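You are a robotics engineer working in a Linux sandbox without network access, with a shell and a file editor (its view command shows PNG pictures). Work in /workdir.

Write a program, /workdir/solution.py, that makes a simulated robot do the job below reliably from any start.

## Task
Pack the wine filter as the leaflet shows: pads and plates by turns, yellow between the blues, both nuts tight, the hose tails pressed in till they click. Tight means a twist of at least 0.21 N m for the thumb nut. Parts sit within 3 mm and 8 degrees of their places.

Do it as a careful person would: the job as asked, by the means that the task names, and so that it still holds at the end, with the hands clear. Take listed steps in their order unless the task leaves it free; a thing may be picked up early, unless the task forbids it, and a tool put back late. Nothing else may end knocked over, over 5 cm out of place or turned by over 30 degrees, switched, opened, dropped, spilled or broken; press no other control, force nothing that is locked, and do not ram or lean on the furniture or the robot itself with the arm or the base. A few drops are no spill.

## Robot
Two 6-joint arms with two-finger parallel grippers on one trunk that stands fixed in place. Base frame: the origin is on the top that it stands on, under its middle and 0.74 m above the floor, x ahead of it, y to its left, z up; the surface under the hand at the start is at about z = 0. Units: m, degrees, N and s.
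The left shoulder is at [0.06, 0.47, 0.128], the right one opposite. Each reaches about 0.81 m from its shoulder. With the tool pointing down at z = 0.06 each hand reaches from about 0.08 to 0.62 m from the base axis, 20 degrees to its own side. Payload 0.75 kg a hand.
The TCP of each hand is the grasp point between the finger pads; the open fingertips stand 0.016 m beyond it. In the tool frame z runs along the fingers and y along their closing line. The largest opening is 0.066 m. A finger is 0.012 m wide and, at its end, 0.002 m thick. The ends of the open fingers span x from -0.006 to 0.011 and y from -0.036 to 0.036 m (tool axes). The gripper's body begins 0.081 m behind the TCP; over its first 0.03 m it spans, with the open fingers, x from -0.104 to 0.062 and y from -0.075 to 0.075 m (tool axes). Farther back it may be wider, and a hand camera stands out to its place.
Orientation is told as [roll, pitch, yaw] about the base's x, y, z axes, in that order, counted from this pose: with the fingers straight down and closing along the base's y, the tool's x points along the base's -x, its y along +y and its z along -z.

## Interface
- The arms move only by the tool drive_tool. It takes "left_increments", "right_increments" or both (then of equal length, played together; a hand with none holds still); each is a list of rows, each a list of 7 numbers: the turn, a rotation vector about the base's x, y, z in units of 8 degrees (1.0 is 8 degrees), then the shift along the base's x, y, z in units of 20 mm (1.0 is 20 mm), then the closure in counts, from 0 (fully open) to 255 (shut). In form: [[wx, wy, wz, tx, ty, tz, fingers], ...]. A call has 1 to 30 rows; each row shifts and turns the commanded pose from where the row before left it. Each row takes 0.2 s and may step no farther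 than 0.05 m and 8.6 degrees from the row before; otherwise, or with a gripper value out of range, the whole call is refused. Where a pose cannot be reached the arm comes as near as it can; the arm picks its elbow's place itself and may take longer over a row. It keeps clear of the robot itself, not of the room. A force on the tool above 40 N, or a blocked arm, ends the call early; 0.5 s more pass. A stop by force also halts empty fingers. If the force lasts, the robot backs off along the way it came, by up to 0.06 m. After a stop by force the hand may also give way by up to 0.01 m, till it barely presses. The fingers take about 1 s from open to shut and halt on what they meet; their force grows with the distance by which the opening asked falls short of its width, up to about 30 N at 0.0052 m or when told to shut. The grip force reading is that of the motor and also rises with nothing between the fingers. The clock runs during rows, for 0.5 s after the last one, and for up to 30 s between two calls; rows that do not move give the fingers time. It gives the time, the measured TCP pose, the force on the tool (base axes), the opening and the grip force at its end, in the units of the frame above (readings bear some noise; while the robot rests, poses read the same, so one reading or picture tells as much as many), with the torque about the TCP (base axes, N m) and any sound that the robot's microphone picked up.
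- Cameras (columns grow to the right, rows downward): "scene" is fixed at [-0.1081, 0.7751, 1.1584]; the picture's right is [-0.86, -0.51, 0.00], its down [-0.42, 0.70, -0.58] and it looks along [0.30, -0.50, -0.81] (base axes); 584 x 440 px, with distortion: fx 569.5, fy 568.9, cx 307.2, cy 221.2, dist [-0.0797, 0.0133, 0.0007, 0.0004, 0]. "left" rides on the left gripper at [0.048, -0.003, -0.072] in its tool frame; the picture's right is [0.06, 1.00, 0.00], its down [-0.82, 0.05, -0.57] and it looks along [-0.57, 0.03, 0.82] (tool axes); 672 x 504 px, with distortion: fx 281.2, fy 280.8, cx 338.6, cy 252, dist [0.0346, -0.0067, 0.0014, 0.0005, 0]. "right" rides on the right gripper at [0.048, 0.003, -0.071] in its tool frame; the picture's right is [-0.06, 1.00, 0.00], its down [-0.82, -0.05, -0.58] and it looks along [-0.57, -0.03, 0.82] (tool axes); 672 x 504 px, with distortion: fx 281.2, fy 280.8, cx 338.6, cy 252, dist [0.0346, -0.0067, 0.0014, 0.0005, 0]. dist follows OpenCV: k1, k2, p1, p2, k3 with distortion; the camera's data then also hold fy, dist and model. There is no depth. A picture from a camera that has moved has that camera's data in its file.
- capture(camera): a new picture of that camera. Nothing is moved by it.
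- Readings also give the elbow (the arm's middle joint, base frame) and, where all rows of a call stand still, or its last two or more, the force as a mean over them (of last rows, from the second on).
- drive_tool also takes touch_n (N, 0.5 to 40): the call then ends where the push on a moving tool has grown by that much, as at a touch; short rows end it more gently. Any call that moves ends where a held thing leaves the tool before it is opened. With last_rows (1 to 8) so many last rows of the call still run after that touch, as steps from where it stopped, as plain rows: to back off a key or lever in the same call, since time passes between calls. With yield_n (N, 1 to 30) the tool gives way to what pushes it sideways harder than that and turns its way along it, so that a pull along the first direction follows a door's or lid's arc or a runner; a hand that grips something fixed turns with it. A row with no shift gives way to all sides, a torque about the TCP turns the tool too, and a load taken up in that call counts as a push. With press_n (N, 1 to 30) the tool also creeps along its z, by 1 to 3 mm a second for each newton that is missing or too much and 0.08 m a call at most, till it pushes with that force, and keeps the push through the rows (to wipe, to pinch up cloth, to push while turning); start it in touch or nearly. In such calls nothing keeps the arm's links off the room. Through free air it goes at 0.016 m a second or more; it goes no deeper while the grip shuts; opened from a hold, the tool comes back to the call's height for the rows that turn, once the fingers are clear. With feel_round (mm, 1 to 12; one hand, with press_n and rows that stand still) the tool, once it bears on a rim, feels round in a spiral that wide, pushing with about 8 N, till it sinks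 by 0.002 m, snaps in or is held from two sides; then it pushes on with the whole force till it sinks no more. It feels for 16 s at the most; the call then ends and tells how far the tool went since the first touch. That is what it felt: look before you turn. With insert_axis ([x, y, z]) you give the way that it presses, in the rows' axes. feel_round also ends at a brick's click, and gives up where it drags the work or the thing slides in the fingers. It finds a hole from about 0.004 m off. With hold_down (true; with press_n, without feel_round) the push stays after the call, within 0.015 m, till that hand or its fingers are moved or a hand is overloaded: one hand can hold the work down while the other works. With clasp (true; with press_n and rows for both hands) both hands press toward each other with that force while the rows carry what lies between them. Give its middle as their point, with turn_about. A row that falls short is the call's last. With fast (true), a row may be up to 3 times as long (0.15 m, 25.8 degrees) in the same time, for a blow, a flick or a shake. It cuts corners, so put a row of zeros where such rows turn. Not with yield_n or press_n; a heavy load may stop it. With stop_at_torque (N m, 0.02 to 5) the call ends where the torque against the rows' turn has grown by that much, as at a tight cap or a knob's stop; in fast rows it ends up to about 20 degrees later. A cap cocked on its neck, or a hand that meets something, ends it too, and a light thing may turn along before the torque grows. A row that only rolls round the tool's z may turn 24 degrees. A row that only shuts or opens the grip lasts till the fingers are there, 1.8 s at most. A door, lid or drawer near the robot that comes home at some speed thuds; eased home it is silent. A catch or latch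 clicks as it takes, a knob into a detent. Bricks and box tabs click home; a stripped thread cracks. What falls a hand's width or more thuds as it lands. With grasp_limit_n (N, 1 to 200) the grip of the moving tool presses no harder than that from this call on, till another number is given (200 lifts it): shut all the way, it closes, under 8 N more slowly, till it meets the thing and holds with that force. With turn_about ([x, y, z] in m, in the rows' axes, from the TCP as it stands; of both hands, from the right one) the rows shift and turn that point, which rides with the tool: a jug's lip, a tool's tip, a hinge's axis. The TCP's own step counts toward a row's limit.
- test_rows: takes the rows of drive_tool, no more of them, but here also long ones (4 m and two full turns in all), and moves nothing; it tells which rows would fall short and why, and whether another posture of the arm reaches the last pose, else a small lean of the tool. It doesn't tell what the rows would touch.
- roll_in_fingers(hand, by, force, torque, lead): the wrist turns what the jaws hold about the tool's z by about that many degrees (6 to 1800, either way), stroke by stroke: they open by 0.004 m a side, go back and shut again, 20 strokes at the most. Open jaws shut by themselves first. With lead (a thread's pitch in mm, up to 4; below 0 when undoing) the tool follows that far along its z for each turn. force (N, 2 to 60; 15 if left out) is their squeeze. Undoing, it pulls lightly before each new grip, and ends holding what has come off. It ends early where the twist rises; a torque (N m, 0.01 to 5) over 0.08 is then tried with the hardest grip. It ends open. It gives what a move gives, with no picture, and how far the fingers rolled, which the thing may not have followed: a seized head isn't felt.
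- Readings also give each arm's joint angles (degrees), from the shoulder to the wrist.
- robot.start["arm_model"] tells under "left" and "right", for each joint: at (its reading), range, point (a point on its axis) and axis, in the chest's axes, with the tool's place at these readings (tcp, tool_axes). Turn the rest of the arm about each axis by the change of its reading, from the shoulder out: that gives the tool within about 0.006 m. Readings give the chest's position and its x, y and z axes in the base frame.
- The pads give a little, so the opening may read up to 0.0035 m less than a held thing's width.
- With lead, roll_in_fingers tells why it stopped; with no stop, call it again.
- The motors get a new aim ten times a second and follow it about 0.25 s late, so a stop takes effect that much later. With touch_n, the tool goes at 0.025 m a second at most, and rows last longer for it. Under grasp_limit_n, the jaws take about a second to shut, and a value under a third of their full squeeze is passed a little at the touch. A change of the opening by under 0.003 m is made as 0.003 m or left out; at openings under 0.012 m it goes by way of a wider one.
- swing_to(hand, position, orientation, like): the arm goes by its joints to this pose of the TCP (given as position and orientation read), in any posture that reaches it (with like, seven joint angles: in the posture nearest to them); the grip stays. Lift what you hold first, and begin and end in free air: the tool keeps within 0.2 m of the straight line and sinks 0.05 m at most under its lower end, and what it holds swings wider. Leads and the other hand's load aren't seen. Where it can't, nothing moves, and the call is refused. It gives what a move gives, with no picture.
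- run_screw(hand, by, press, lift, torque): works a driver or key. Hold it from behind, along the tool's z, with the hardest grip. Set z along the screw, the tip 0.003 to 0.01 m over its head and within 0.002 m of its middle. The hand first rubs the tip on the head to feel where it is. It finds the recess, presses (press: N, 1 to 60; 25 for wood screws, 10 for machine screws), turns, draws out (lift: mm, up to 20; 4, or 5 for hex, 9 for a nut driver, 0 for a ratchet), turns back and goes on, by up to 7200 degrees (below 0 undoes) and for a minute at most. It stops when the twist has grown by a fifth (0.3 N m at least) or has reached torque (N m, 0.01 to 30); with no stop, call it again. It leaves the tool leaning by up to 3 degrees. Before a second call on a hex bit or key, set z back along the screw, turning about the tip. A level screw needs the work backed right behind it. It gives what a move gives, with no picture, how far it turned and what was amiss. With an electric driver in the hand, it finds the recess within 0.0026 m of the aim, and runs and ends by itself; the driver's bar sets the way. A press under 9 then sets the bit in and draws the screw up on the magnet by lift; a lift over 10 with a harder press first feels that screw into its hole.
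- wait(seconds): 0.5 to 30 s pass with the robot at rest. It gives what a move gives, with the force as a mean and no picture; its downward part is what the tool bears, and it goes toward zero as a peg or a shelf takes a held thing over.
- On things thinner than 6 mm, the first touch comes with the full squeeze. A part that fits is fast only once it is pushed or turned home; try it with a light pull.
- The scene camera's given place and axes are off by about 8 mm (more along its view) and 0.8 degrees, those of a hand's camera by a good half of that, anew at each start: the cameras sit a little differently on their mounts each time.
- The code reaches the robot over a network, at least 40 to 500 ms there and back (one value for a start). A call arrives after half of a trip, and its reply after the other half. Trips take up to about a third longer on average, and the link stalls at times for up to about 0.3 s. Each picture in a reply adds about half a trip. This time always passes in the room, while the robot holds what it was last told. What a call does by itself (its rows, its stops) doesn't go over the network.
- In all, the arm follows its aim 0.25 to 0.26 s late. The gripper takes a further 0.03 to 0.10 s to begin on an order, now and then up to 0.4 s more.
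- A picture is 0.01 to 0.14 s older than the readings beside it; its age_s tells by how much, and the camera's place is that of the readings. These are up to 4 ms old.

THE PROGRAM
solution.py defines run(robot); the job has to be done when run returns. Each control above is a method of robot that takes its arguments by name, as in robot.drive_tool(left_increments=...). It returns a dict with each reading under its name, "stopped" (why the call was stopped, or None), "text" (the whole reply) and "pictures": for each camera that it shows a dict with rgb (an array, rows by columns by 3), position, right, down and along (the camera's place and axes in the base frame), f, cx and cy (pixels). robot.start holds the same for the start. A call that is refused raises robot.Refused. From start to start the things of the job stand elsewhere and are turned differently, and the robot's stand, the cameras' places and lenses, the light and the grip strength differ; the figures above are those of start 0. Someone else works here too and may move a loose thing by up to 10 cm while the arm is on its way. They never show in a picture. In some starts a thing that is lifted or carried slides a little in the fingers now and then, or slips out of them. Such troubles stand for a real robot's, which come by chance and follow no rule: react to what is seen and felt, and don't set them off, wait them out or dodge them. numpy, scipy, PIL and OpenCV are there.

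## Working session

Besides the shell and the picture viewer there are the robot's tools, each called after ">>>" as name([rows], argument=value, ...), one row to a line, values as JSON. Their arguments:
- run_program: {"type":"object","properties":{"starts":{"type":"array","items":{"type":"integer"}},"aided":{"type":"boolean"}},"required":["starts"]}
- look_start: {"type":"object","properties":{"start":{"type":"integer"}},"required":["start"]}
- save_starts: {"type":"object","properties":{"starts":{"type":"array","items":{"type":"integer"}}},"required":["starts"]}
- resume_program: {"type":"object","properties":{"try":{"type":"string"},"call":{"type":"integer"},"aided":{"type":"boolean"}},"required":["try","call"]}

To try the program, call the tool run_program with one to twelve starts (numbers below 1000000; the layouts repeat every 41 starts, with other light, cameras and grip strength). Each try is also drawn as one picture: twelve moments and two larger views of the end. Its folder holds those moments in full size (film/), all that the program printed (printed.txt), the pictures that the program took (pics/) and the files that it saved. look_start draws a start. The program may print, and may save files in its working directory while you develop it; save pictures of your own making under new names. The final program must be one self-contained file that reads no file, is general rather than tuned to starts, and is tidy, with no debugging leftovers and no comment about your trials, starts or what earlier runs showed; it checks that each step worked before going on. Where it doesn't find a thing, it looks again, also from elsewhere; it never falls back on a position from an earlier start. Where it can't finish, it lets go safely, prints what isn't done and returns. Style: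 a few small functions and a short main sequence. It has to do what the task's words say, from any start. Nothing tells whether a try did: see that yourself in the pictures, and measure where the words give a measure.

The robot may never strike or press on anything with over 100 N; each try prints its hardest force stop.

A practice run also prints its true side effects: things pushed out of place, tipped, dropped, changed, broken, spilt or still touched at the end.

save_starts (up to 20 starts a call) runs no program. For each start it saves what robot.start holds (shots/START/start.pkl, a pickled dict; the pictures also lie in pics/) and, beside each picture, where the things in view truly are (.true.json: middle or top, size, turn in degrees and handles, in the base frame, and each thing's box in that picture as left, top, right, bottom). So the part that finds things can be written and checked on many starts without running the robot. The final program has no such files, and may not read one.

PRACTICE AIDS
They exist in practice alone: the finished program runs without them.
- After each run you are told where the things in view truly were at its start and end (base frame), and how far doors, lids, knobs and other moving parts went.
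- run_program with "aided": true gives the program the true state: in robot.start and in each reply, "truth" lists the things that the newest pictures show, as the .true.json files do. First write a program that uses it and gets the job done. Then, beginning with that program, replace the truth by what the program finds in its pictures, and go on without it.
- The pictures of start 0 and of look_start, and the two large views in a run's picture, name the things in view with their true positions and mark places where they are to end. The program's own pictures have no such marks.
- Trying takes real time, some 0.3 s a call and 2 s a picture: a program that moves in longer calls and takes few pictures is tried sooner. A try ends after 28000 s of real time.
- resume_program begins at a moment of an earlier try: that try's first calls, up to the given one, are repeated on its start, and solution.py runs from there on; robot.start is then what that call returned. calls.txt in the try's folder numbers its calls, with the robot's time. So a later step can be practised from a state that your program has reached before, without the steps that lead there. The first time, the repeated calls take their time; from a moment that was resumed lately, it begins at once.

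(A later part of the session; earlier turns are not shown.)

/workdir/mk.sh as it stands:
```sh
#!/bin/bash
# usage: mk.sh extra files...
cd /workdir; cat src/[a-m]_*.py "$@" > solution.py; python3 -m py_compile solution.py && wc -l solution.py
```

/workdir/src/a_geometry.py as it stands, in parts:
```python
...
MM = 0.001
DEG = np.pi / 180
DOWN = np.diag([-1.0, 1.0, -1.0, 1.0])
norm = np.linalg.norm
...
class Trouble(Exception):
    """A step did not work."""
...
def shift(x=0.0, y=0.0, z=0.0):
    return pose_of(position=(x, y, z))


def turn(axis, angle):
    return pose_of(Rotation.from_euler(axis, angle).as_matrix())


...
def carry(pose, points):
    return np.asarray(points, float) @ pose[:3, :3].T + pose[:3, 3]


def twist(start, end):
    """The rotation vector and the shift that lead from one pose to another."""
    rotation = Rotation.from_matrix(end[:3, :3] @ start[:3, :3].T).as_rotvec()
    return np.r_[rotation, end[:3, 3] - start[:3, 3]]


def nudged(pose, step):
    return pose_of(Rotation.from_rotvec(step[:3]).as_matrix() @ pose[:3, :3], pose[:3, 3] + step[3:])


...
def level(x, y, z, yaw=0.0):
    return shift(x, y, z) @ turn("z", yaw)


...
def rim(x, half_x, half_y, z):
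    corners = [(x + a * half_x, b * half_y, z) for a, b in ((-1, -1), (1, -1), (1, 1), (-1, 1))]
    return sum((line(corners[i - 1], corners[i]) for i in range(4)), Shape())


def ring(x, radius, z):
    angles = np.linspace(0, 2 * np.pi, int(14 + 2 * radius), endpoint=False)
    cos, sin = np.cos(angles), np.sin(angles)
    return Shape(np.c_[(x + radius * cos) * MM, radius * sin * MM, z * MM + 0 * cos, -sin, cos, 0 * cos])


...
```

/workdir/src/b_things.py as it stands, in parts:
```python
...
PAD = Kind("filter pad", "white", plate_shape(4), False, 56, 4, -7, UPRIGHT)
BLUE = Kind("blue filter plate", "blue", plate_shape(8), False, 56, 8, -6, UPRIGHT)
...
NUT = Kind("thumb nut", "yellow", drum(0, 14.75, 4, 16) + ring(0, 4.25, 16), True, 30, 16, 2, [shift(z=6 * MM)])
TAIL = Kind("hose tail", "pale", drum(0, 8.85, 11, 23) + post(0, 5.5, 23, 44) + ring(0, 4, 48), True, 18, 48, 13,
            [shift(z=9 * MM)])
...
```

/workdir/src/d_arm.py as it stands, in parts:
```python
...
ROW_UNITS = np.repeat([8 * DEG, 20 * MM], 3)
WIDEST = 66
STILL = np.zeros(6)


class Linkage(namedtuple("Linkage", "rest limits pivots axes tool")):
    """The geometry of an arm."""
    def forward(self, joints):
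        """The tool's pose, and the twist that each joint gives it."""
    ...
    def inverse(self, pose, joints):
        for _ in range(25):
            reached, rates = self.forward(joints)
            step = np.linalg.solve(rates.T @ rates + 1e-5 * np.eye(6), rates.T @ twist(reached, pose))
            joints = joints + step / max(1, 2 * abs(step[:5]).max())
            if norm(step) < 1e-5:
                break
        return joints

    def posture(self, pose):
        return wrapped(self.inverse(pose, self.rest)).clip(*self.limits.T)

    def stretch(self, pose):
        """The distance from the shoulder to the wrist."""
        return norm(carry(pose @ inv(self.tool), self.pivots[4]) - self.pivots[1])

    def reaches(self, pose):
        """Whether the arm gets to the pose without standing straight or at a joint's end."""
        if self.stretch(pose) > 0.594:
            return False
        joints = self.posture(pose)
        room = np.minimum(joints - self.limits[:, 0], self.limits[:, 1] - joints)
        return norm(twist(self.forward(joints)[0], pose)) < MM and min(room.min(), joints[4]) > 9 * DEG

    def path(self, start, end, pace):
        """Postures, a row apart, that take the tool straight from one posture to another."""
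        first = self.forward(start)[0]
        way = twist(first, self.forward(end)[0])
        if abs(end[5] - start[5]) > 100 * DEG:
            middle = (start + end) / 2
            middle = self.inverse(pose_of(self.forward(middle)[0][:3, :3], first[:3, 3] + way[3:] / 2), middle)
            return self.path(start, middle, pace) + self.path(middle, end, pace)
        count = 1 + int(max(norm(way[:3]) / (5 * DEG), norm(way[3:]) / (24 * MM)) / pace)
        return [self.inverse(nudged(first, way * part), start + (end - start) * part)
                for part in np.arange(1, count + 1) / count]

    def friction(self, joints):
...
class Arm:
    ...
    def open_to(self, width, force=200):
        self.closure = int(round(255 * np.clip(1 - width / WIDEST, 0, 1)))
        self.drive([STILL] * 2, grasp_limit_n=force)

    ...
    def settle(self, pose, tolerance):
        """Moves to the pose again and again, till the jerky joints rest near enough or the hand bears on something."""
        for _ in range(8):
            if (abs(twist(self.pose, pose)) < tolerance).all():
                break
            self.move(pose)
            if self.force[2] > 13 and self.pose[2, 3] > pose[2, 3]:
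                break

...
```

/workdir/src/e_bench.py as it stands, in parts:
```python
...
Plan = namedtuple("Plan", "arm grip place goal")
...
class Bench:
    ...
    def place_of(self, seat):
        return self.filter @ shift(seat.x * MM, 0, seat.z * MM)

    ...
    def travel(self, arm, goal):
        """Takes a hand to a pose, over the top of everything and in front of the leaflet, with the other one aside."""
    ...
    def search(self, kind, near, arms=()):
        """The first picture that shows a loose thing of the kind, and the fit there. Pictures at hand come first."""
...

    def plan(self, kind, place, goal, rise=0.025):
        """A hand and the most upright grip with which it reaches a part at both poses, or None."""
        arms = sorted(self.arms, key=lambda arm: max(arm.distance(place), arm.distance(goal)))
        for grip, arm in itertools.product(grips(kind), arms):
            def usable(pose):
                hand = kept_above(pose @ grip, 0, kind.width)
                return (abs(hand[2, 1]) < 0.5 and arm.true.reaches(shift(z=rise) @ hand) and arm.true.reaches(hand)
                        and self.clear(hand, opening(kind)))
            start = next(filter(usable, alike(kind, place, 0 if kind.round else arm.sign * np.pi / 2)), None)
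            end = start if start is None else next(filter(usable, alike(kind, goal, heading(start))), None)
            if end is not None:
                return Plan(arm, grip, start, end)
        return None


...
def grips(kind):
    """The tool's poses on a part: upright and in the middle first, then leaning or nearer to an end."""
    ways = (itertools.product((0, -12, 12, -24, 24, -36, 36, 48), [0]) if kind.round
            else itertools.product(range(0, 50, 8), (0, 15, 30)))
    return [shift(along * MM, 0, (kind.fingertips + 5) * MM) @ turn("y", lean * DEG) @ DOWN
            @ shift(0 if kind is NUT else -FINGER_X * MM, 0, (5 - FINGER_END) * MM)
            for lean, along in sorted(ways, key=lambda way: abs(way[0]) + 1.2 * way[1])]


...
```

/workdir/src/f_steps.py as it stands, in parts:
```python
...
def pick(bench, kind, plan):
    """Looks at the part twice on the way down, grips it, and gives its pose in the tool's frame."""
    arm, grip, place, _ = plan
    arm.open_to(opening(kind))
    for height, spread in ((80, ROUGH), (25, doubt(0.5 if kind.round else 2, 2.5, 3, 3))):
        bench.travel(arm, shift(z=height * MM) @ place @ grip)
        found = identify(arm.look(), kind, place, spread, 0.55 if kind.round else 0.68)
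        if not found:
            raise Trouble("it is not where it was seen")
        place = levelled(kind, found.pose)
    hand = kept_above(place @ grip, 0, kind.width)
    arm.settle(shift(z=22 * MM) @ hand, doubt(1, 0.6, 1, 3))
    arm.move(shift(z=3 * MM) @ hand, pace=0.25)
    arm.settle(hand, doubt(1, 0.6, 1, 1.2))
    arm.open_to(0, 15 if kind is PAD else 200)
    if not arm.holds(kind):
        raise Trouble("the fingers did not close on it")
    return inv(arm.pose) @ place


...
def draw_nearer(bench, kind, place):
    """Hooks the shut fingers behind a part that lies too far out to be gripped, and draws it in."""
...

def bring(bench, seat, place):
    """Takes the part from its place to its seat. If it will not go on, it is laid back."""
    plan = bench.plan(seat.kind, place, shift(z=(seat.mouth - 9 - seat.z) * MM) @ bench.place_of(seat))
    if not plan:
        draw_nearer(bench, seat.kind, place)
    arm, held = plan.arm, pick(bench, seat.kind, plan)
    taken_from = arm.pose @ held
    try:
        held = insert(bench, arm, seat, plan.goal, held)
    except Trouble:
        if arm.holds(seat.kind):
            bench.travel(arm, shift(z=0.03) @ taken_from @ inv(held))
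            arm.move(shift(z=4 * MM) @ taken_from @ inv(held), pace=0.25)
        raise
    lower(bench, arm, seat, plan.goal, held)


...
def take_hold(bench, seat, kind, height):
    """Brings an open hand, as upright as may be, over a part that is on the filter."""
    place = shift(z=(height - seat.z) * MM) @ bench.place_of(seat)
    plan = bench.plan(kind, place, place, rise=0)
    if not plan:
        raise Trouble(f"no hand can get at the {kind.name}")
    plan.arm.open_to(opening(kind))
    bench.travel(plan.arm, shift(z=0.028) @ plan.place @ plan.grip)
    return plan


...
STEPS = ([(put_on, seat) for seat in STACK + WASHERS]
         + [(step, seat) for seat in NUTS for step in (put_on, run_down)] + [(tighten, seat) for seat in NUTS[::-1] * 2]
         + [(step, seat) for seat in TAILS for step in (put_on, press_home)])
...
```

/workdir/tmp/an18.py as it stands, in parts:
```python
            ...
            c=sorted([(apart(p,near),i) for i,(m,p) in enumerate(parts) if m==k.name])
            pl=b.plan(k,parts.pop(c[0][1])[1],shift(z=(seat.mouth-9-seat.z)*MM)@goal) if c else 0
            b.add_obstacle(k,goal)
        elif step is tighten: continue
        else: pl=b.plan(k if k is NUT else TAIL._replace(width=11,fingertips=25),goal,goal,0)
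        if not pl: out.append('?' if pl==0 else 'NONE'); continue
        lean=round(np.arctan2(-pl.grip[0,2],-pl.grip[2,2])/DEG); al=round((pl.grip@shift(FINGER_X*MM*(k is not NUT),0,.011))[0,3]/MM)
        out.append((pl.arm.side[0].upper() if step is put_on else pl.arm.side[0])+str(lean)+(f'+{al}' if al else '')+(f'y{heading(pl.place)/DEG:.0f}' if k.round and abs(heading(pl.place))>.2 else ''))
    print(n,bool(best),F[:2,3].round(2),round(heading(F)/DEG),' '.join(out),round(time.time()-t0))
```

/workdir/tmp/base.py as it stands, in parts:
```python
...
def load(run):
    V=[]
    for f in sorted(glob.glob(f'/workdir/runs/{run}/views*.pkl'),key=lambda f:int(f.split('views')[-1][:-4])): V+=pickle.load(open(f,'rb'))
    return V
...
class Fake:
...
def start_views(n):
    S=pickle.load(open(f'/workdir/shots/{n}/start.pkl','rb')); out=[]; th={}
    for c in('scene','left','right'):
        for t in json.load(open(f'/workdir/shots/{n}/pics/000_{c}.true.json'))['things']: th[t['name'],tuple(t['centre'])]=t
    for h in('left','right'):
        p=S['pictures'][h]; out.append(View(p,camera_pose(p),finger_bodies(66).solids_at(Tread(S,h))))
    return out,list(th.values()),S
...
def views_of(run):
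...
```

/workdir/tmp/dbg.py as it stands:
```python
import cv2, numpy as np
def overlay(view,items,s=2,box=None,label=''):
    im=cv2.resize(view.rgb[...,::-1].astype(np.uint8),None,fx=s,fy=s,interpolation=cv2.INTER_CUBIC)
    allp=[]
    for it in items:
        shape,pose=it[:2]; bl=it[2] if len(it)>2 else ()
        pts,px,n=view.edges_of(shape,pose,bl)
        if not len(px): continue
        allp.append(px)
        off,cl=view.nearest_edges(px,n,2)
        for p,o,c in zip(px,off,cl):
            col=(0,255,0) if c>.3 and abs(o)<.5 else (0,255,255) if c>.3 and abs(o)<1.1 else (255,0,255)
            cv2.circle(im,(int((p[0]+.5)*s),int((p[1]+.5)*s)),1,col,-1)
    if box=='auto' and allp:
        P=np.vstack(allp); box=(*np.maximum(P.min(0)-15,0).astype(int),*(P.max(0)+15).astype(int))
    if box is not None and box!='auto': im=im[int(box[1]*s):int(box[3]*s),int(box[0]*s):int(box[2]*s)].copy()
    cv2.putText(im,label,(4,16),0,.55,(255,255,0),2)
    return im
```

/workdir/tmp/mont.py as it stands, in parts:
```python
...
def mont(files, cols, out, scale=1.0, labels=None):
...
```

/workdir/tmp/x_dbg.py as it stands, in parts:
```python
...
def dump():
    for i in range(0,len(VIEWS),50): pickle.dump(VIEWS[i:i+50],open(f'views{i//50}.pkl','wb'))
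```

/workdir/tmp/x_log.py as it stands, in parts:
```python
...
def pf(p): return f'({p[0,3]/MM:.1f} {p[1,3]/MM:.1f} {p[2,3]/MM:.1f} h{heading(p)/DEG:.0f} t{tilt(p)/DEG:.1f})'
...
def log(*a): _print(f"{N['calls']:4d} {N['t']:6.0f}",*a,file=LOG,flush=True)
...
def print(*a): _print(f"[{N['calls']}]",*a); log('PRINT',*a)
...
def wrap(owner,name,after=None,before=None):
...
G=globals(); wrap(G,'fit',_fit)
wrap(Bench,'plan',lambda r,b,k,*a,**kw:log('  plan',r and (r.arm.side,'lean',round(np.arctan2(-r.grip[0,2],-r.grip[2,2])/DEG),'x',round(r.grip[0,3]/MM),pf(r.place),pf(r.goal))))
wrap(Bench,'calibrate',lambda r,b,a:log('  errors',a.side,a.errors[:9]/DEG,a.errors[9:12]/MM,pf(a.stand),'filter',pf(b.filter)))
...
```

```bash
cd /workdir && export OMP_NUM_THREADS=1; sed -n '40,42p;50,51p' runs/021_start19/calls.txt | cut -c1-400; sed -n '66,68p;95,97p' runs/021_start18/calls.txt | cut -c1-400; ls runs/021_start18/film runs/021_start19/film | tr '\n' ' '; grep -B6 -A4 "40 N" runs/021_start8/log.txt | cut -c1-150; python3 - <<'E'
exec(open('tmp/base.py').read())
vs,th,S=start_views(19); b=Bench(Fake(S))
print(b.arms[0].told.limits/DEG, b.arms[0].told.pivots, b.arms[0].told.rest/DEG)
for z in (0,20,40): print(b.arms[0].true.posture(level(.221,.449,.012+z*MM,99*DEG)@grips(PAD)[0])/DEG)
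g=[g for g in grips(BLUE) if abs(np.arctan2(-g[0,2],-g[2,2])/DEG-32)<1][0]
for z in (0,20,40): print(b.arms[1].true.posture(level(.152,-.225,.016+z*MM,-84*DEG)@g)/DEG)
mont([cv2.imread(sorted(glob.glob(f'runs/021_start{n}/film/*'))[k]) for n,k in((19,4),(18,6))],2,'tmp/o.png')
E
```

```text
40 81.0 s drive_tool
41 81.8 s drive_tool
42 82.5 s drive_tool
50 88.9 s drive_tool
51 89.7 s drive_tool
66 136.0 s drive_tool
67 136.9 s drive_tool
68 137.9 s drive_tool
95 177.6 s drive_tool
96 182.1 s drive_tool
97 187.1 s drive_tool
runs/021_start18/film: 00_0s.png 01_29s.png 02_50s.png 03_76s.png 04_101s.png 05_123s.png 06_157s.png 07_187s.png 08_237s.png 09_296s.png 10_346s.png 11_412s.png  runs/021_start19/film: 00_0s.png 01_22s.png 02_52s.png 03_78s.png 04_96s.png 05_120s.png 06_149s.png 07_180s.png 08_213s.png 09_252s.png 10_312s.png 11_360s.png  532    976   v109 sighted tail (294.4 140.2 85.3 h102 t0.1) d [-0.1 -0.0 0.0 | -1.2 0.3 1.8] s0.81 n76
 532    976 STEP 19 press_home hose tail 24 real 1066
 532    976   plan ('left', 'lean', 0, 'x', 2, '(295.6 139.9 83.5 h0 t0.0)', '(295.6 139.9 83.5 h0 t0.0)')
 535    978   v110 press_home tail (294.5 140.5 84.6 h-0 t0.0) d [-0.0 0.0 -0.0 | -1.1 0.6 1.1] s0.78 n73
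 538    983   shut 8.8 [ 1.  -1.4  3.4]
 539    986   REPLY None heard snap
 540    987   REPLY stopped in row 1 (left hand): the force on the tool passed its limit at 40 N (the readings are from after the stop); the commanded
 541    989 STEP 20 put_on hose tail -24 real 1087
 541    989   v49 search tail (150.6 63.7 10.0 h-0 t0.3) d [0.3 -0.2 -0.0 | 0.6 -2.3 1.0] s0.80 n77
 541    989   plan ('left', 'lean', 0, 'x', 2, '(150.6 63.7 10.0 h0 t0.0)', '(305.8 93.0 85.0 h0 t0.0)')
 544    993   v111 pick tail (150.1 67.1 9.8 h0 t0.3) d [-0.0 0.3 0.0 | -0.5 3.4 -0.2] s0.82 n77
[[-175.  175.]
 [-104.   70.]
 [   2.  178.]
 [-175.  175.]
 [-105.  126.]
 [-175.  175.]] [[0.06 0.47 0.08]
 [0.06 0.47 0.13]
 [0.04 0.48 0.43]
 [0.22 0.41 0.49]
 [0.31 0.38 0.51]
 [0.31 0.38 0.41]] [ 19.63 -15.42  90.22  -0.12 106.07  19.48]
[  6.52 -21.42 155.38   0.06  46.03 105.44]
[  6.52 -25.5  153.24   0.05  52.25 105.44]
[  6.52 -28.89 150.81   0.05  58.07 105.45]
[ 51.76 -13.16 156.7   61.87  24.82  80.92]
[ 51.76 -18.15 155.09  50.91  28.49  93.16]
[ 51.76 -22.45 153.14  43.17  32.76 102.15]
```

View /workdir/tmp/o.png

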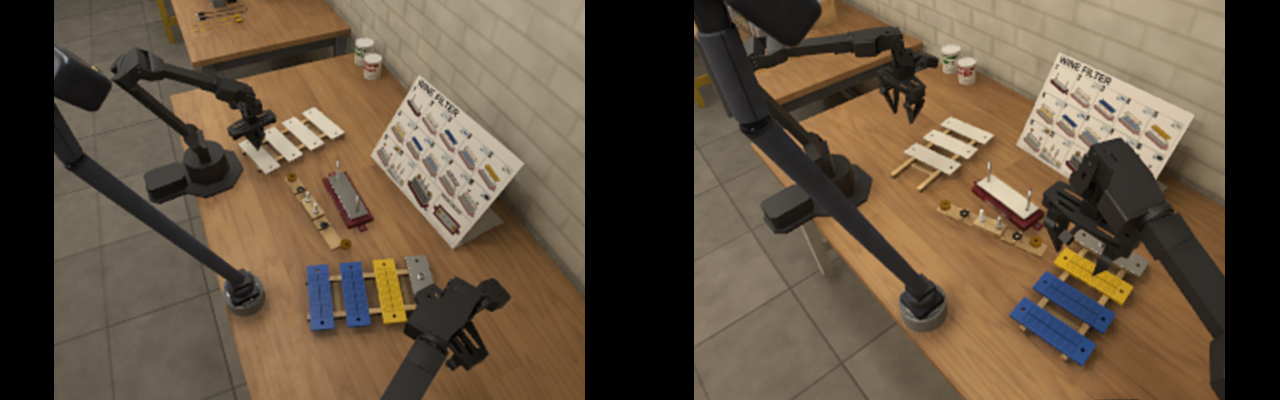

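```bash
cd /workdir && export OMP_NUM_THREADS=1; python3 - <<'E'
exec(open('tmp/base.py').read())
vs,th,S=start_views(18); b=Bench(Fake(S))
V,F,St=views_of('021_start18'); st=St[-1][1]
def restore(b,st):
    b.filter,b.obstacles=st['filter'],st['obstacles']
    for a,d in zip(b.arms,st['arms']): a.__dict__.update({k:Linkage(*v) if k in('told','true') else v for k,v in d.items()})
restore(b,st); a=b.arms[1]
p=b.plan(BLUE,level(.152,-.225,.016,-84*DEG),shift(z=.0974)@b.filter)
a.joints=a.true.posture(shift(z=.03)@p.place@p.grip)
def fol(path):
    for i,q in enumerate(path): print(i+1,(q/DEG).round(0),round(a.true.stretch(a.true.forward(q)[0]),3))
a.follow=fol
b.travel(a,shift(z=.031)@p.goal@p.grip)
E
cat > tmp/x_guard.py <<'E'

def run(robot):
    import pickle
    b=Bench(robot); a=b.arms[0]; out=[]
    b.travel(a,shift(.33,.47,.2)@DOWN)
    first=True
    for yaw,lean in ((0,0),(90,0),(90,24),(90,-24),(45,0),(0,-30),(0,30),(135,0),(160,0),(160,30)):
      for z in (.02,.1):
        o=[]
        for r in np.arange(.11,.33,.015):
            pose=level(.06+r,.47,z,yaw*DEG)@turn('y',lean*DEG)@DOWN
            q=a.true.posture(pose)
            mid=level(.33,.47,.2,yaw*DEG)@DOWN
            rows=[[*map(float,twist(p0,p1)/ROW_UNITS),0] for p0,p1 in((a.pose,mid),(mid,shift(z=.05)@pose),(shift(z=.05)@pose,pose))]
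            rep=robot.test_rows(left_increments=rows)
            out.append((yaw,lean,z,r,pose,q,rep['text']))
            if first: print({k:v for k,v in rep.items()}); first=False
    pickle.dump(out,open('guard.pkl','wb'))
E
./mk.sh tmp/x_guard.py
```

```text
1049 solution.pyTraceback (most recent call last):
  File "<stdin>", line 13, in <module>
  File "src", line 671, in travel
  File "src", line 678, in travel
  File "src", line 605, in move
  File "src", line 599, in follow
  File "src", line 569, in drive
AttributeError: 'Fake' object has no attribute 'drive_tool'
```

>>> run_program(starts=[0], aided=true)

```text
start 0: the program ran to its end; ended at 22 s after 302 calls; force stops 0; side effects: none; picture: runs/022_start0/film.png
truly, at the start (base frame, m): filter pad middle [0.311, 0.392, 0.018], turned -110.0 degrees; blue filter plate middle [0.196, -0.267, 0.02], turned -83.0 degrees; filter pad middle [0.393, 0.363, 0.018], turned -110.0 degrees; yellow filter plate middle [0.369, -0.247, 0.02], turned -83.0 degrees; filter pad middle [0.474, 0.333, 0.018], turned -110.0 degrees; blue filter plate middle [0.282, -0.257, 0.02], turned -83.0 degrees; filter pad middle [0.556, 0.304, 0.018], turned -110.0 degrees; pressure plate middle [0.455, -0.236, 0.028], turned -83.0 degrees; thick washer middle [0.204, 0.088, 0.018], turned -75.0 degrees; thick washer middle [0.243, -0.059, 0.018], turned -75.0 degrees; thumb nut middle [0.189, 0.144, 0.016], turned -75.0 degrees; hose tail middle [0.217, 0.038, 0.033], turned -75.0 degrees; thumb nut middle [0.275, -0.123, 0.016], turned 164.0 degrees; hose tail middle [0.229, -0.009, 0.033], turned -75.0 degrees; fittings block middle [0.223, 0.015, 0.01], turned -75.0 degrees; plate rest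 middle [0.325, -0.252, 0.008], turned -83.0 degrees
truly, at the end (base frame, m): filter pad middle [0.311, 0.392, 0.018], turned -110.0 degrees; blue filter plate middle [0.196, -0.267, 0.02], turned -83.0 degrees; filter pad middle [0.393, 0.363, 0.018], turned -110.0 degrees; yellow filter plate middle [0.369, -0.247, 0.02], turned -83.0 degrees; filter pad middle [0.474, 0.333, 0.018], turned -110.0 degrees; blue filter plate middle [0.282, -0.257, 0.02], turned -83.0 degrees; filter pad middle [0.556, 0.304, 0.018], turned -110.0 degrees; pressure plate middle [0.455, -0.236, 0.028], turned -83.0 degrees; thick washer middle [0.204, 0.088, 0.018], turned -75.0 degrees; thick washer middle [0.243, -0.059, 0.018], turned -75.0 degrees; thumb nut middle [0.189, 0.144, 0.016], turned -75.0 degrees; hose tail middle [0.217, 0.038, 0.033], turned -75.0 degrees; thumb nut middle [0.275, -0.123, 0.016], turned 164.0 degrees; hose tail middle [0.229, -0.009, 0.033], turned -75.0 degrees; plate rest middle [0.325, -0.252, 0.008], turned -83.0 degrees; pad rest middle [0.433, 0.348, 0.008], turned -110.0 degrees
t hand would fall short': "row 2, 3 (row 2: the arm would meet the robot's body; short by 0.017 m and 0.0 degrees; no clear posture reaches the last pose from here)", 'truth': [{'name': 'filter pad', 'centre': [0.311, 0.392, 0.018], 'size': [0.176, 0.056, 0.004], 'yaw': -110.0, 'tilt': 0, 'foot_top_z': [0.016, 0.02]}, {'name': 'blue filter plate', 'centre': [0.196, -0.267, 0.02], 'size': [0.176, 0.056, 0.008], 'yaw': -83.0, 'tilt': 0, 'foot_top_z': [0.016, 0.024]}, {'name': 'filter pad', 'centre': [0.393, 0.363, 0.018], 'size': [0.176, 0.056, 0.004], 'yaw': -110.0, 'tilt': 0, 'foot_top_z': [0.016, 0.02]}, {'name': 'yellow filter plate', 'centre': [0.369, -0.247,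 0.02], 'size': [0.176, 0.056, 0.008], 'yaw': -83.0, 'tilt': 0, 'foot_top_z': [0.016, 0.024]}, {'name': 'filter pad', 'centre': [0.474, 0.333, 0.018], 'size': [0.176, 0.056, 0.004], 'yaw': -110.0, 'tilt': 0, 'foot_top_z': [0.016, 0.02]}, {'name': 'blue filter plate', 'centre': [0.282, -0.257, 0.02], 'size': [0.176, 0.056, 0.008], 'yaw': -83.0, 'tilt': 0, 'foot_top_z': [0.016, 0.024]}, {'name': 'filter pad', 'centre': [0.556, 0.304, 0.018], 'size': [0.176, 0.056, 0.004], 'yaw': -110.0, 'tilt': 0, 'foot_top_z': [0.016, 0.02]}, {'name': 'pressure plate', 'centre': [0.455, -0.236, 0.028], 'size': [0.176, 0.056, 0.024], 'yaw': -83.0, 'tilt': 0, 'foot_top_z': [0.016, 0.04]}, {'name': 'thick washer', 'centre': [0.204, 0.088, 0.018], 'size': [0.024, 0.023, 0.004], 'yaw': -75.0, 'tilt': 0, 'foot_top_z': [0.016, 0.02]}, {'name': 'thick washer', 'centre': [0.243, -0.059, 0.018], 'size': [0.024, 0.023, 0.004], 'yaw': -75.0, 'tilt': 0, 'foot_top_z': [0.016, 0.02]}, {'name': 'thumb nut', 'centre': [0.189, 0.144, 0.016], 'size': [0.03, 0.03, 0.016], 'yaw': -75.0, 'tilt': 0, 'foot_top_z': [0.008, 0.024]}, {'name': 'hose tail', 'centre': [0.217, 0.038, 0.033], 'size': [0.018, 0.018, 0.048], 'yaw': -75.0, 'tilt': 0, 'foot_top_z': [0.009, 0.057]}, {'name': 'thumb nut', 'centre': [0.275, -0.123, 0.016], 'size': [0.03, 0.03, 0.016], 'yaw': 164.0, 'tilt': 0, 'foot_top_z': [0.008, 0.024]}, {'name': 'hose tail', 'centre': [0.229, -0.009, 0.033], 'size': [0.018, 0.018, 0.048], 'yaw': -75.0, 'tilt': 0, 'foot_top_z': [0.009, 0.057]}, {'name': 'plate rest', 'centre': [0.325, -0.252, 0.008], 'size': [0.114, 0.33, 0.016], 'yaw': -83.0, 'tilt': 0, 'foot_top_z': [0.0, 0.016]}, {'name': 'pad rest', 'centre': [0.433, 0.348, 0.008], 'size': [0.114, 0.33, 0.016], 'yaw': -110.0, 'tilt': 0, 'foot_top_z': [0.0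, 0.016]}], 'pictures': {}}
```

```bash
cd /workdir && export OMP_NUM_THREADS=1; cat >> tmp/base.py <<'E'
def restore(b,st):
    b.filter,b.obstacles=st['filter'],st['obstacles']
    for a,d in zip(b.arms,st['arms']): a.__dict__.update({k:Linkage(*v) if k in('told','true') else v for k,v in d.items()})
E
python3 - <<'E'
exec(open('tmp/base.py').read())
G=pickle.load(open('runs/022_start0/guard.pkl','rb'))
print(G[0][-1][:400]); print(G[14][-1][:300])
for i in range(0,len(G),15):
    g=G[i:i+15]; ok=[('would meet' not in x[-1]) for x in g]; k=ok.index(True) if True in ok else -1
    print(g[0][:3],''.join('.' if o else 'X' for o in ok),round(g[k][3],3),(g[k][5]/DEG).round(0))
vs,th,S=start_views(18); b=Bench(Fake(S))
V,F,St=views_of('021_start18'); st=St[-1][1]
restore(b,st); a=b.arms[1]; b.arms[0].joints=b.arms[0].true.posture(b.arms[0].home)
p=b.plan(BLUE,level(.152,-.225,.016,-84*DEG),shift(z=.0974)@b.filter)
a.joints=a.true.posture(shift(z=.03)@p.place@p.grip)
def fol(path):
    for i,q in enumerate(path): 
        if i>13: print(i+1,(q/DEG).round(0),round(a.true.stretch(a.true.forward(q)[0]),3))
a.follow=fol
b.travel(a,shift(z=.031)@p.goal@p.grip)
E
```

```text
left hand would fall short: row 2, 3 (row 2: the arm would meet the robot's body; short by 0.017 m and 0.0 degrees; no clear posture reaches the last pose from here)
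every row is in reach
(0, 0, 0.02) XX............. 0.14 [  0. -26. 159.  -0.  47.  -0.]
(0, 0, 0.1) ............... 0.11 [  0. -47. 152.  -0.  75.  -0.]
(90, 0, 0.02) XXXXX.......... 0.185 [ -0. -16. 151.   0.  45.  90.]
(90, 0, 0.1) ............... 0.11 [ -0. -47. 152.   0.  75.  90.]
(90, 24, 0.02) XXXXX.......... 0.185 [-24.  -9. 150.  28.  53.  47.]
(90, 24, 0.1) ............... 0.11 [-36. -38. 151.  19.  82.  48.]
(90, -24, 0.02) XXXXX.......... 0.185 [ 24.  -9. 150. -28.  53. 133.]
(90, -24, 0.1) X.............. 0.125 [ 33. -35. 150. -20.  80. 129.]
(45, 0, 0.02) XXXXX.......... 0.185 [  0. -16. 151.   0.  45.  45.]
(45, 0, 0.1) ............... 0.11 [ -0. -47. 152.   0.  75.  45.]
(0, -30, 0.02) XXXXXXX........ 0.215 [  0. -25. 166.  -0.   9.   0.]
(0, -30, 0.1) X.............. 0.125 [  0. -75. 163.  -0.  62.   0.]
(0, 30, 0.02) XX............. 0.14 [  0.  -1. 143.   0.  68.  -0.]
(0, 30, 0.1) ............... 0.11 [  0. -20. 141.   0.  88.  -0.]
(135, 0, 0.02) XXXX........... 0.17 [ -0. -19. 154.   0.  45. 135.]
(135, 0, 0.1) ............... 0.11 [ -0. -47. 152.   0.  75. 135.]
(160, 0, 0.02) XXX............ 0.155 [ -0. -23. 157.   0.  46. 160.]
(160, 0, 0.1) ............... 0.11 [ -0. -47. 152.   0.  75. 160.]
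(160, 30, 0.02) XXXXXXXXXXX.... 0.275 [-11. -10. 154.  57.  18.  98.]
(160, 30, 0.1) XXX............ 0.155 [-29. -58. 160.  26.  60. 121.]
15 [ 56.  18.  93.  20.  56. 139.] 0.459
16 [ 56.  23.  86.  19.  59. 141.] 0.483
17 [ 56.  28.  78.  18.  62. 143.] 0.507
18 [ 56.  34.  69.  17.  66. 145.] 0.531
19 [ 57.  40.  59.  16.  71. 148.] 0.555
20 [ 57.  81. -23.  16. 110. 161.] 0.579
21 [ 57.  70.   2.  15.  98. 157.] 0.604
22 [ 57.  54.  33.  15.  80. 152.] 0.596
23 [ 57.  49.  40.  16.  73. 150.] 0.587
24 [ 57.  45.  45.  16.  67. 148.] 0.58
25 [ 57.  42.  50.  17.  61. 146.] 0.572
```

```bash
cd /workdir && cat > tmp/stat.py <<'E'
import sys,re,glob
import numpy as np
for f in sorted(sum((glob.glob(f'/workdir/runs/{p}*/log.txt') for p in sys.argv[2:]),[])):
    L=open(f).read().split('\n'); name=f.split('/')[-2]; steps=[]; 
    for l in L:
        if ' STEP ' in l: steps.append([l])
        elif steps: steps[-1].append(l)
    o=[]
    for s in steps:
        h=s[0]
        if sys.argv[1]=='t' and 'tighten' in h: 
            m=[round(100*float(re.search(r' m (\S+)',l)[1])) for l in s if ' roll ' in l]; o.append(f'{len(m)}:'+','.join(map(str,m[-6:])))
        if sys.argv[1]=='r' and 'run_down' in h: 
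            m=[round(float(re.search(r'\((\S+) (\S+) (\S+) h',l)[3])) for l in s if ' roll ' in l]; n=[float(re.search(r'\((\S+) (\S+) (\S+) h',l)[3]) for l in s if 'grip_nut' in l]; o.append(' '.join(f'{b:.0f}{a-18-b:+.0f}' for a,b in zip(m,n))+' |')
        if sys.argv[1]=='w' and 'put_on' in h: o.append(str(sum('wiggled' in l for l in s)))
        if sys.argv[1]=='m' and 'put_on' in h:
            d=[[float(x) for x in re.search(r'\| (.*?)\]',l)[1].split()] for l in s if 'in_hand' in l][:1]; o.append(f'{d[0][2]:.0f}' if d else '-')
        if sys.argv[1]=='s' and 'put_on' in h:
            d=[re.search(r'(\S+)\] s0(\S+)',l) for l in s if 'sighted' in l]; o.append('/'.join(f'{float(x[1]):.0f}s{x[2][1:]}' for x in d))
    print(name[4:],*o)
E
for m in t r w m s; do python3 tmp/stat.py $m 021; done
```

```text
start1 6:27,25,16,30,34,48 5:22,26,29,34,39 3:42,44,43 5:26,8,38,40,38
start13 6:20,23,28,30,33,38 8:20,26,32,32,35,38 3:36,40,42 6:32,29,14,35,40,43
start15 5:16,24,31,36,35 8:13,28,26,28,34,38 3:36,33,42 3:43,43,38
start18
start19
start2 6:21,28,27,32,35,38 6:15,22,27,32,33,37 3:42,40,42 3:43,45,44
start21 6:15,24,28,32,35,38 7:19,8,23,30,34,37 3:36,40,43 4:15,40,42,46
start23 7:7,27,28,34,36,39 7:18,19,28,31,34,36 4:8,36,39,44 4:7,36,37,37
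start30 7:18,25,31,32,35,40 8:27,27,31,30,38,36 3:33,42,35 6:35,24,8,36,40,43
start31 5:24,29,29,34,41 9:20,33,28,32,34,36 3:40,45,47 3:40,46,46
start5 6:16,26,27,32,38,42 7:17,24,20,30,31,39 3:37,40,46 3:29,40,38
start8 6:23,22,29,31,32,38 6:11,14,27,31,34,35 3:39,39,46 4:27,38,33,38
start1 93+1 92-0 91-2 90-0 89-1 88+2 87+1 | 93-0 93-1 91-0 90-1 89+0 88-2 87-3 |
start13 94-2 93+1 92-2 91+0 90+0 88-1 88+1 | 93-2 93-1 92-4 90-0 90-2 88-1 87-1 |
start15 94+1 93-2 92-2 91+0 90+1 89+0 88+2 | 94-0 93+1 92+0 90+1 90-0 89+0 88+2 |
start18
start19
start2 94-0 93-1 92+2 91+1 89-1 88-0 88-0 | 94+0 93-2 92-1 91-1 90-2 89-5 88+2 |
start21 94+0 93-1 91-1 90+0 89+1 88-1 87+1 | 93-1 93+1 91-1 91+1 89-0 88+2 87+2 |
start23 94-0 93-1 92+0 91+1 89-0 88+0 88+2 | 94+1 93-2 92+2 91+0 90+1 89+0 88+0 |
start30 93-1 92-0 91+1 90-1 89-1 88+1 87+1 | 93+0 92-1 91-5 90-3 89-1 88+0 87-2 |
start31 94-1 93+1 92-4 90-2 89+2 89-1 88+0 | 92-0 92+2 91-1 90-2 89-1 88+1 87+2 |
start5 94-2 93+0 92-2 91+1 90+1 88-1 88+0 | 94+0 93-2 92+0 90-0 89+1 88-1 87-0 |
start8 94-1 92-0 91+0 90-0 89+1 88-0 87+0 | 93+1 93-2 92-1 91+0 90-0 88-2 87+1 |
start1 1 1 1 1 1 3 1 1 1 1 1 1 1 1
start13 1 1 1 1 1 1 1 1 1 1 1 1 1 1
start15 2 1 1 1 1 1 1 1 1 1 1 1 1 1
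start18 1 0
start19 0
start2 1 1 2 1 1 1 1 1 2 1 1 1 1 1
start21 1 1 3 1 1 1 2 1 1 1 1 1 1 1
start23 1 1 1 1 1 1 1 1 1 1 1 1 1 1
start30 1 1 1 1 1 1 1 1 2 1 1 1 1 1
start31 1 1 1 2 1 1 1 1 1 1 1 1 1 1
start5 1 1 1 1 1 1 1 1 1 1 1 1 1 1
start8 1 1 1 1 1 1 1 1 1 1 1 1 1 1
start1 0 -1 0 -0 0 -0 6 -0 -0 -1 1 -0 1 0
start13 -0 0 -0 0 -0 0 0 0 0 0 -0 0 0 0
start15 -0 0 -0 5 -0 6 -0 0 -0 0 -1 0 1 1
start18 -0 -
start19 -
start2 -0 0 4 -1 0 5 0 -0 -0 0 1 -0 0 0
start21 -0 -0 -0 -0 -0 -0 -0 -0 -0 -0 -0 0 0 -0
start23 -0 -0 -0 0 -0 0 -0 -1 -0 -0 0 0 0 -0
start30 -0 0 -0 0 -0 1 -0 0 -0 -0 1 0 0 0
start31 0 -0 0 0 -0 0 -0 0 0 -0 -0 0 1 1
start5 -0 0 -0 -0 -0 -0 -1 -0 -0 -0 0 -0 -0 1
start8 1 0 1 0 0 0 0 0 0 0 1 1 1 1
start1 1s95 1s86 1s95 1s90 1s95 1s86 1s94 0s78 -0s65 -0s69 -0s81 -0s81 2s81 2s81
start13 0s93 -1s86 0s93 0s89 0s93 -1s87 0s90 -0s81 1s68 0s74 0s84 -0s83 1s86 2s84
start15 1s90 -1s92 1s91 0s92 1s90 0s92 1s93 -0s86 1s68 1s71 0s79 0s78 2s86 2s83
start18 0s92 
start19 
start2 0s95 0s93 0s93 0s93 0s92 1s93 -0s95 -0s81 1s71 1s80 -0s80 -0s83 1s87 1s83
start21 1s90 0s90 1s89 0s90 1s87 0s91 0s88 -0s86 0s67 0s69 -1s85 -0s84 1s82 1s82
start23 0s93 0s93 -0s94 0s94 0s95 2s90 -0s94 -0s82 1s77 0s70 0s85 -1s81 1s82 2s85
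start30 0s92 1s89 0s91 1s88 1s92 1s83 0s93 1s80 -0s66 -0s67 -1s81 -1s80 1s82 1s83
start31 0s94 0s85 0s94 0s87 0s94 0s83 0s94 -0s83 0s70 0s67 -1s81 -2s78 2s85 2s82
start5 0s94 1s92 1s94 1s93 1s93 1s92 1s93 -0s75 1s68 -0s72 0s84 -1s77 1s82 2s85
start8 1s94 1s84 1s93 0s89 1s93 1s81 1s93 -0s78 -0s74 0s73 -1s79 -0s84 2s81 2s77
```

```bash
cd /workdir && export OMP_NUM_THREADS=1; python3 - <<'E'
def sub(f,*pairs):
    s=open(f).read()
    for a,b in pairs:
        assert s.count(a)==1,(f,a,s.count(a)); s=s.replace(a,b)
    open(f,'w').write(s)
open('tmp/sub.py','w').write('''def sub(f,*pairs):
    s=open(f).read()
    for a,b in pairs:
        assert s.count(a)==1,(f,a,s.count(a)); s=s.replace(a,b)
    open(f,'w').write(s)
''')
sub('src/d_arm.py',
('''            if norm(step) < 1e-5:''','''            joints[2] = max(joints[2], STRAIGHT_ELBOW)
            if norm(step) < 1e-5:'''),
('''WIDEST = 66
''','''WIDEST = 66
STRAIGHT_ELBOW = 14 * DEG
'''),
('''        """Whether the arm gets to the pose without standing straight or at a joint's end."""
        if self.stretch(pose) > 0.594:
            return False
''','''        """Whether the arm gets to the pose without standing straight, meeting its own foot or a joint's end."""
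        to_foot = norm((carry(pose, RAIL.points) - self.pivots[0])[:, :2], axis=1).min()
        if not 0.218 < self.stretch(pose) < 0.594 or to_foot < 0.11:
            return False
'''),
('''        return [self.inverse(nudged(first, way * part), start + (end - start) * part)
                for part in np.arange(1, count + 1) / count]
''','''        postures = [self.inverse(nudged(first, way * part), start + (end - start) * part)
                    for part in np.linspace(0, 1, count + 1)]
        return [joints for before, after in zip(postures, postures[1:])
                for joints in np.linspace(before, after, 2 + int(abs(after - before)[:5].max() / (9 * DEG)))[1:]]
'''))
sub('src/b_things.py',('''POLE =''','''RAIL = rim(7, 28, 75, -81)
POLE ='''))
sub('src/e_bench.py',
('''    def plan(self, kind, place, goal, rise=0.025):
        """A hand and the most upright grip with which it reaches a part at both poses, or None."""
''','''    def plans(self, kind, place, goal, rise=0.025):
        """The hands and grips, the most upright first, that reach a part at both poses."""
'''),
('''                return Plan(arm, grip, start, end)
        return None
''','''                yield Plan(arm, grip, start, end)
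'''),
('(0, 15, 30)','range(-60, 61, 15)'),('1.2 * way[1]','0.8 * abs(way[1])'))
sub('src/f_steps.py',
('''def bring(bench, seat, place):''','''def bring(bench, seat, place, choice):'''),
('''    plan = bench.plan(seat.kind, place, shift(z=(seat.mouth - 9 - seat.z) * MM) @ bench.place_of(seat))
    if not plan:
        draw_nearer(bench, seat.kind, place)
''','''    goal = shift(z=(seat.mouth - 9 - seat.z) * MM) @ bench.place_of(seat)
    plans = list(itertools.islice(bench.plans(seat.kind, place, goal), choice))
    if not plans:
        draw_nearer(bench, seat.kind, place)
    plan = plans[-1]
'''),
('''    for _ in range(8):
        place = levelled''','''    for choice in (1, 1, 1, 2, 4, 1, 8, 16):
        place = levelled'''),
('bring(bench, seat, place)\n        except','bring(bench, seat, place, choice)\n        except'),
('plan = bench.plan(kind, place, place, rise=0)','plan = next(bench.plans(kind, place, place, rise=0), None)'),
('''    arm.open_to(0, 15 if kind''','''    if norm(twist(arm.pose, hand)[3:]) > 7 * MM:
        raise Trouble("the hand did not get down to it")
    arm.open_to(0, 15 if kind'''),
('NUTS[::-1] * 2]','NUTS[::-1]]'))
sub('tmp/x_log.py',("""wrap(Bench,'plan',lambda r,b,k,*a,**kw:log('  plan',r and (r.arm.side,'lean',round(np.arctan2(-r.grip[0,2],-r.grip[2,2])/DEG),'x',round(r.grip[0,3]/MM),pf(r.place),pf(r.goal))))""",
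"""def _plan(r): log('  plan',r.arm.side,'lean',round(np.arctan2(-r.grip[0,2],-r.grip[2,2])/DEG),'x',round(r.grip[0,3]/MM),pf(r.place),pf(r.goal))
wrap(G,'pick',before=lambda b,k,p:_plan(p)); wrap(G,'take_hold',lambda r,*a:_plan(r))"""))
s=open('tmp/an18.py').read()
s=s.replace("pl=b.plan(k,parts.pop(c[0][1])[1],shift(z=(seat.mouth-9-seat.z)*MM)@goal) if c","pl=next(b.plans(k,parts.pop(c[0][1])[1],shift(z=(seat.mouth-9-seat.z)*MM)@goal),None) if c").replace("pl=b.plan(k if k is NUT else TAIL._replace(width=11,fingertips=25),goal,goal,0)","pl=next(b.plans(k if k is NUT else TAIL._replace(width=11,fingertips=25),goal,goal,0),None)").replace("f'+{al}'","f'{al:+d}'")
open('tmp/an18.py','w').write(s)
E
python3 tmp/an18.py 1 8 13 18 19 22 23 30 31 36; python3 - <<'E'
exec(open('tmp/base.py').read())
G=pickle.load(open('runs/022_start0/guard.pkl','rb'))
vs,th,S=start_views(0); b=Bench(Fake(S))
print('accepted but blocked:',[g[:4] for g in G if 'would meet' in g[-1] and b.arms[0].true.reaches(g[4])])
E
```

```text
1 True [0.33 0.13] 77 L0 R32-15 L0 R32 L0 R32 L0 R32 L-12 L0 L-12 l0 L0 l0 L0 l0 L0 l0 0
8 True [0.3  0.12] 105 L0 R32 L0 R32 L0 R32 L0 R32 L0 L0 L-12 l0 L0 l0 L0 l0 L0 l0 0
13 True [0.35 0.06] 81 L0 R16 L0 R16 L0 R16 L32 R16 L0 R-12 L0 l0 R0 r0 L0 l0 L0 l0 0
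18 True [0.38 0.1 ] 85 L0 R32 L0 R32 L0 R32 L0 R32 L0 L-12 L0 l0 L-12 l0 L0 l0 L0y15 l0 0
19 True [0.41 0.16] 85 L32 L16 L0 L40+30 L0 L0 L0 R40+30 L0 L0 L0 l0 L0y-15 l0 L0 l0 L0 l0 0
22 True [ 0.36 -0.08] 92 L24 R16 L24 R0 L24 R0 L24 R0 R-12 R-12 R-12 r0 R0y-15 r0 R0 r0 R0y15 r0 0
23 True [0.3 0. ] 101 L0 R0 L0 R0 L0 R0 L0 R0 L0 R-12 L0y-15 l0 R-12 r0 L0 l0 R0 r0 0
30 True [0.34 0.1 ] 80 L0 R24 L0 R24 L0 R24 NONE R24 L-12 L-12 L-12 l0 L0y-15 l0 L0 l0 L-12 l0 0
31 True [0.34 0.07] 84 L0 R16 L0 R16 L0 R16 NONE R16 L0 R0 L0 l0 R0 r0 L0 l0 L0 l0 0
36 True [0.36 0.12] 82 L24+30 R32 L0 R32 L0 R32 L0 R32 L0 L0 L0 l0 L0 l0 L0 l0 L0 l0 0
accepted but blocked: [(0, 30, 0.02, np.float64(0.11)), (0, 30, 0.02, np.float64(0.125))]
```

```bash
cd /workdir && cat > tmp/x_guard.py <<'E'

def run(robot):
    import pickle
    b=Bench(robot); a=b.arms[0]; out=[]; rng=np.random.default_rng(0)
    b.travel(a,shift(.33,.47,.2)@DOWN)
    while len(out)<600:
        yaw,lean,z,r,be=rng.uniform(-160,160),rng.uniform(-36,48),rng.uniform(.016,.04),rng.uniform(.12,.27),rng.uniform(-90,10)
        B=level(.06,.47,0,be*DEG)
        pose=B@level(r,0,z,yaw*DEG)@turn('y',lean*DEG)@DOWN
        q=a.true.posture(pose)
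        if a.true.stretch(pose)<.19 or abs(q[5])>165*DEG or q[4]<9*DEG: continue
        P=[a.pose]+[a.true.forward(x)[0] for x in np.linspace(a.joints,a.true.posture(shift(z=.05)@pose),6)[1:]]+[pose]
        rep=robot.test_rows(left_increments=[[*map(float,twist(p0,p1)/ROW_UNITS),0] for p0,p1 in zip(P,P[1:])])
        out.append((yaw,lean,z,r,pose,q,rep['text']))
    pickle.dump(out,open('guard.pkl','wb'))
E
./mk.sh tmp/x_guard.py
```

```text
1055 solution.py
```

>>> run_program(starts=[0], aided=true)

```text
start 0: the program ran to its end; ended at 40 s after 602 calls; force stops 0; side effects: none; picture: runs/023_start0/film.png
truly, at the start (base frame, m): filter pad middle [0.311, 0.392, 0.018], turned -110.0 degrees; blue filter plate middle [0.196, -0.267, 0.02], turned -83.0 degrees; filter pad middle [0.393, 0.363, 0.018], turned -110.0 degrees; yellow filter plate middle [0.369, -0.247, 0.02], turned -83.0 degrees; filter pad middle [0.474, 0.333, 0.018], turned -110.0 degrees; blue filter plate middle [0.282, -0.257, 0.02], turned -83.0 degrees; filter pad middle [0.556, 0.304, 0.018], turned -110.0 degrees; pressure plate middle [0.455, -0.236, 0.028], turned -83.0 degrees; thick washer middle [0.204, 0.088, 0.018], turned -75.0 degrees; thick washer middle [0.243, -0.059, 0.018], turned -75.0 degrees; thumb nut middle [0.189, 0.144, 0.016], turned -75.0 degrees; hose tail middle [0.217, 0.038, 0.033], turned -75.0 degrees; thumb nut middle [0.275, -0.123, 0.016], turned 164.0 degrees; hose tail middle [0.229, -0.009, 0.033], turned -75.0 degrees; fittings block middle [0.223, 0.015, 0.01], turned -75.0 degrees; plate rest middle [0.325, -0.252, 0.008], turned -83.0 degrees
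truly, at the end (base frame, m): filter pad middle [0.311, 0.392, 0.018], turned -110.0 degrees; blue filter plate middle [0.196, -0.267, 0.02], turned -83.0 degrees; filter pad middle [0.393, 0.363, 0.018], turned -110.0 degrees; yellow filter plate middle [0.369, -0.247, 0.02], turned -83.0 degrees; filter pad middle [0.474, 0.333, 0.018], turned -110.0 degrees; blue filter plate middle [0.282, -0.257, 0.02], turned -83.0 degrees; filter pad middle [0.556, 0.304, 0.018], turned -110.0 degrees; pressure plate middle [0.455, -0.236, 0.028], turned -83.0 degrees; thick washer middle [0.204, 0.088, 0.018], turned -75.0 degrees; thick washer middle [0.243, -0.059, 0.018], turned -75.0 degrees; thumb nut middle [0.189, 0.144, 0.016], turned -75.0 degrees; hose tail middle [0.217, 0.038, 0.033], turned -75.0 degrees; thumb nut middle [0.275, -0.123, 0.016], turned 164.0 degrees; hose tail middle [0.229, -0.009, 0.033], turned -75.0 degrees; plate rest middle [0.325, -0.252, 0.008], turned -83.0 degrees; pad rest middle [0.433, 0.348, 0.008], turned -110.0 degrees
```

```bash
cd /workdir && export OMP_NUM_THREADS=1; python3 - <<'E'
exec(open('tmp/base.py').read())
G=pickle.load(open('runs/023_start0/guard.pkl','rb'))
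vs,th,S=start_views(0); b=Bench(Fake(S)); L=b.arms[0].true
R=np.array([(('would' in g[-1]),g[0],g[1],g[3]/MM,L.stretch(g[4])/MM,norm((carry(g[4],RAIL.points)-L.pivots[0])[:,:2],axis=1).min()/MM,g[5][2]/DEG,L.reaches(g[4])) for g in G])
B=R[R[:,0]==1]; print(len(B),'blocked;',int(R[:,7].sum()),'accepted of',len(R)-len(B))
print(B[np.argsort(-B[:,5])][:14,1:].round(0))
E
```

```text
86 blocked; 444 accepted of 514
[[  25.   38.  134.  259.  144.  141.    1.]
 [ -46.   47.  148.  272.  142.  138.    1.]
 [  15.   33.  128.  247.  138.  143.    1.]
 [ 132.  -35.  144.  244.  131.  144.    1.]
 [  41.   38.  142.  255.  130.  141.    1.]
 [ -21.   31.  125.  235.  128.  146.    1.]
 [-150.  -18.  137.  214.  123.  150.    0.]
 [  16.   23.  125.  220.  120.  149.    1.]
 [-143.  -17.  143.  210.  119.  151.    0.]
 [ -51.   43.  133.  246.  117.  143.    1.]
 [-121.  -32.  150.  235.  117.  146.    1.]
 [ -59.   36.  155.  246.  116.  143.    1.]
 [ -46.   39.  129.  242.  116.  144.    1.]
 [-125.  -21.  157.  223.  114.  148.    1.]]
```

```bash
cd /workdir && export OMP_NUM_THREADS=1; python3 - <<'E'
exec(open('tmp/sub.py').read())
sub('src/b_things.py',('RAIL = rim(7, 28, 75, -81)','HAND_ROOM = rim(7, 28, 75, -81) + ring(0, 55, 0)'))
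sub('src/d_arm.py',('RAIL.points','HAND_ROOM.points'),('to_foot < 0.11','to_foot < 0.115'))
exec(open('tmp/base.py').read())
G=pickle.load(open('runs/023_start0/guard.pkl','rb'))
vs,th,S=start_views(0); b=Bench(Fake(S)); L=b.arms[0].true
print([g[:4] for g in G if 'would' in g[-1] and L.reaches(g[4])])
E
python3 tmp/an18.py 1 19 36;./mk.sh tmp/x_log.py
```

```text
[]
1 True [0.33 0.13] 77 L0 R32-15 L0 R32 L0 R32 L0 R32 L-12 L0 L-12 l0 L0 l0 L0 l0 L0 l0 0
19 True [0.41 0.16] 85 L40 L16 L0 L40+30 L0 L0 L0 R40+30 L0 L0 L0 l0 L0y-15 l0 L0 l0 L0 l0 0
36 True [0.36 0.12] 82 L40+15 R32 L0 R32 L0 R32 L0 R32 L0 L0 L0 l0 L0 l0 L0 l0 L0 l0 0
1102 solution.py
```

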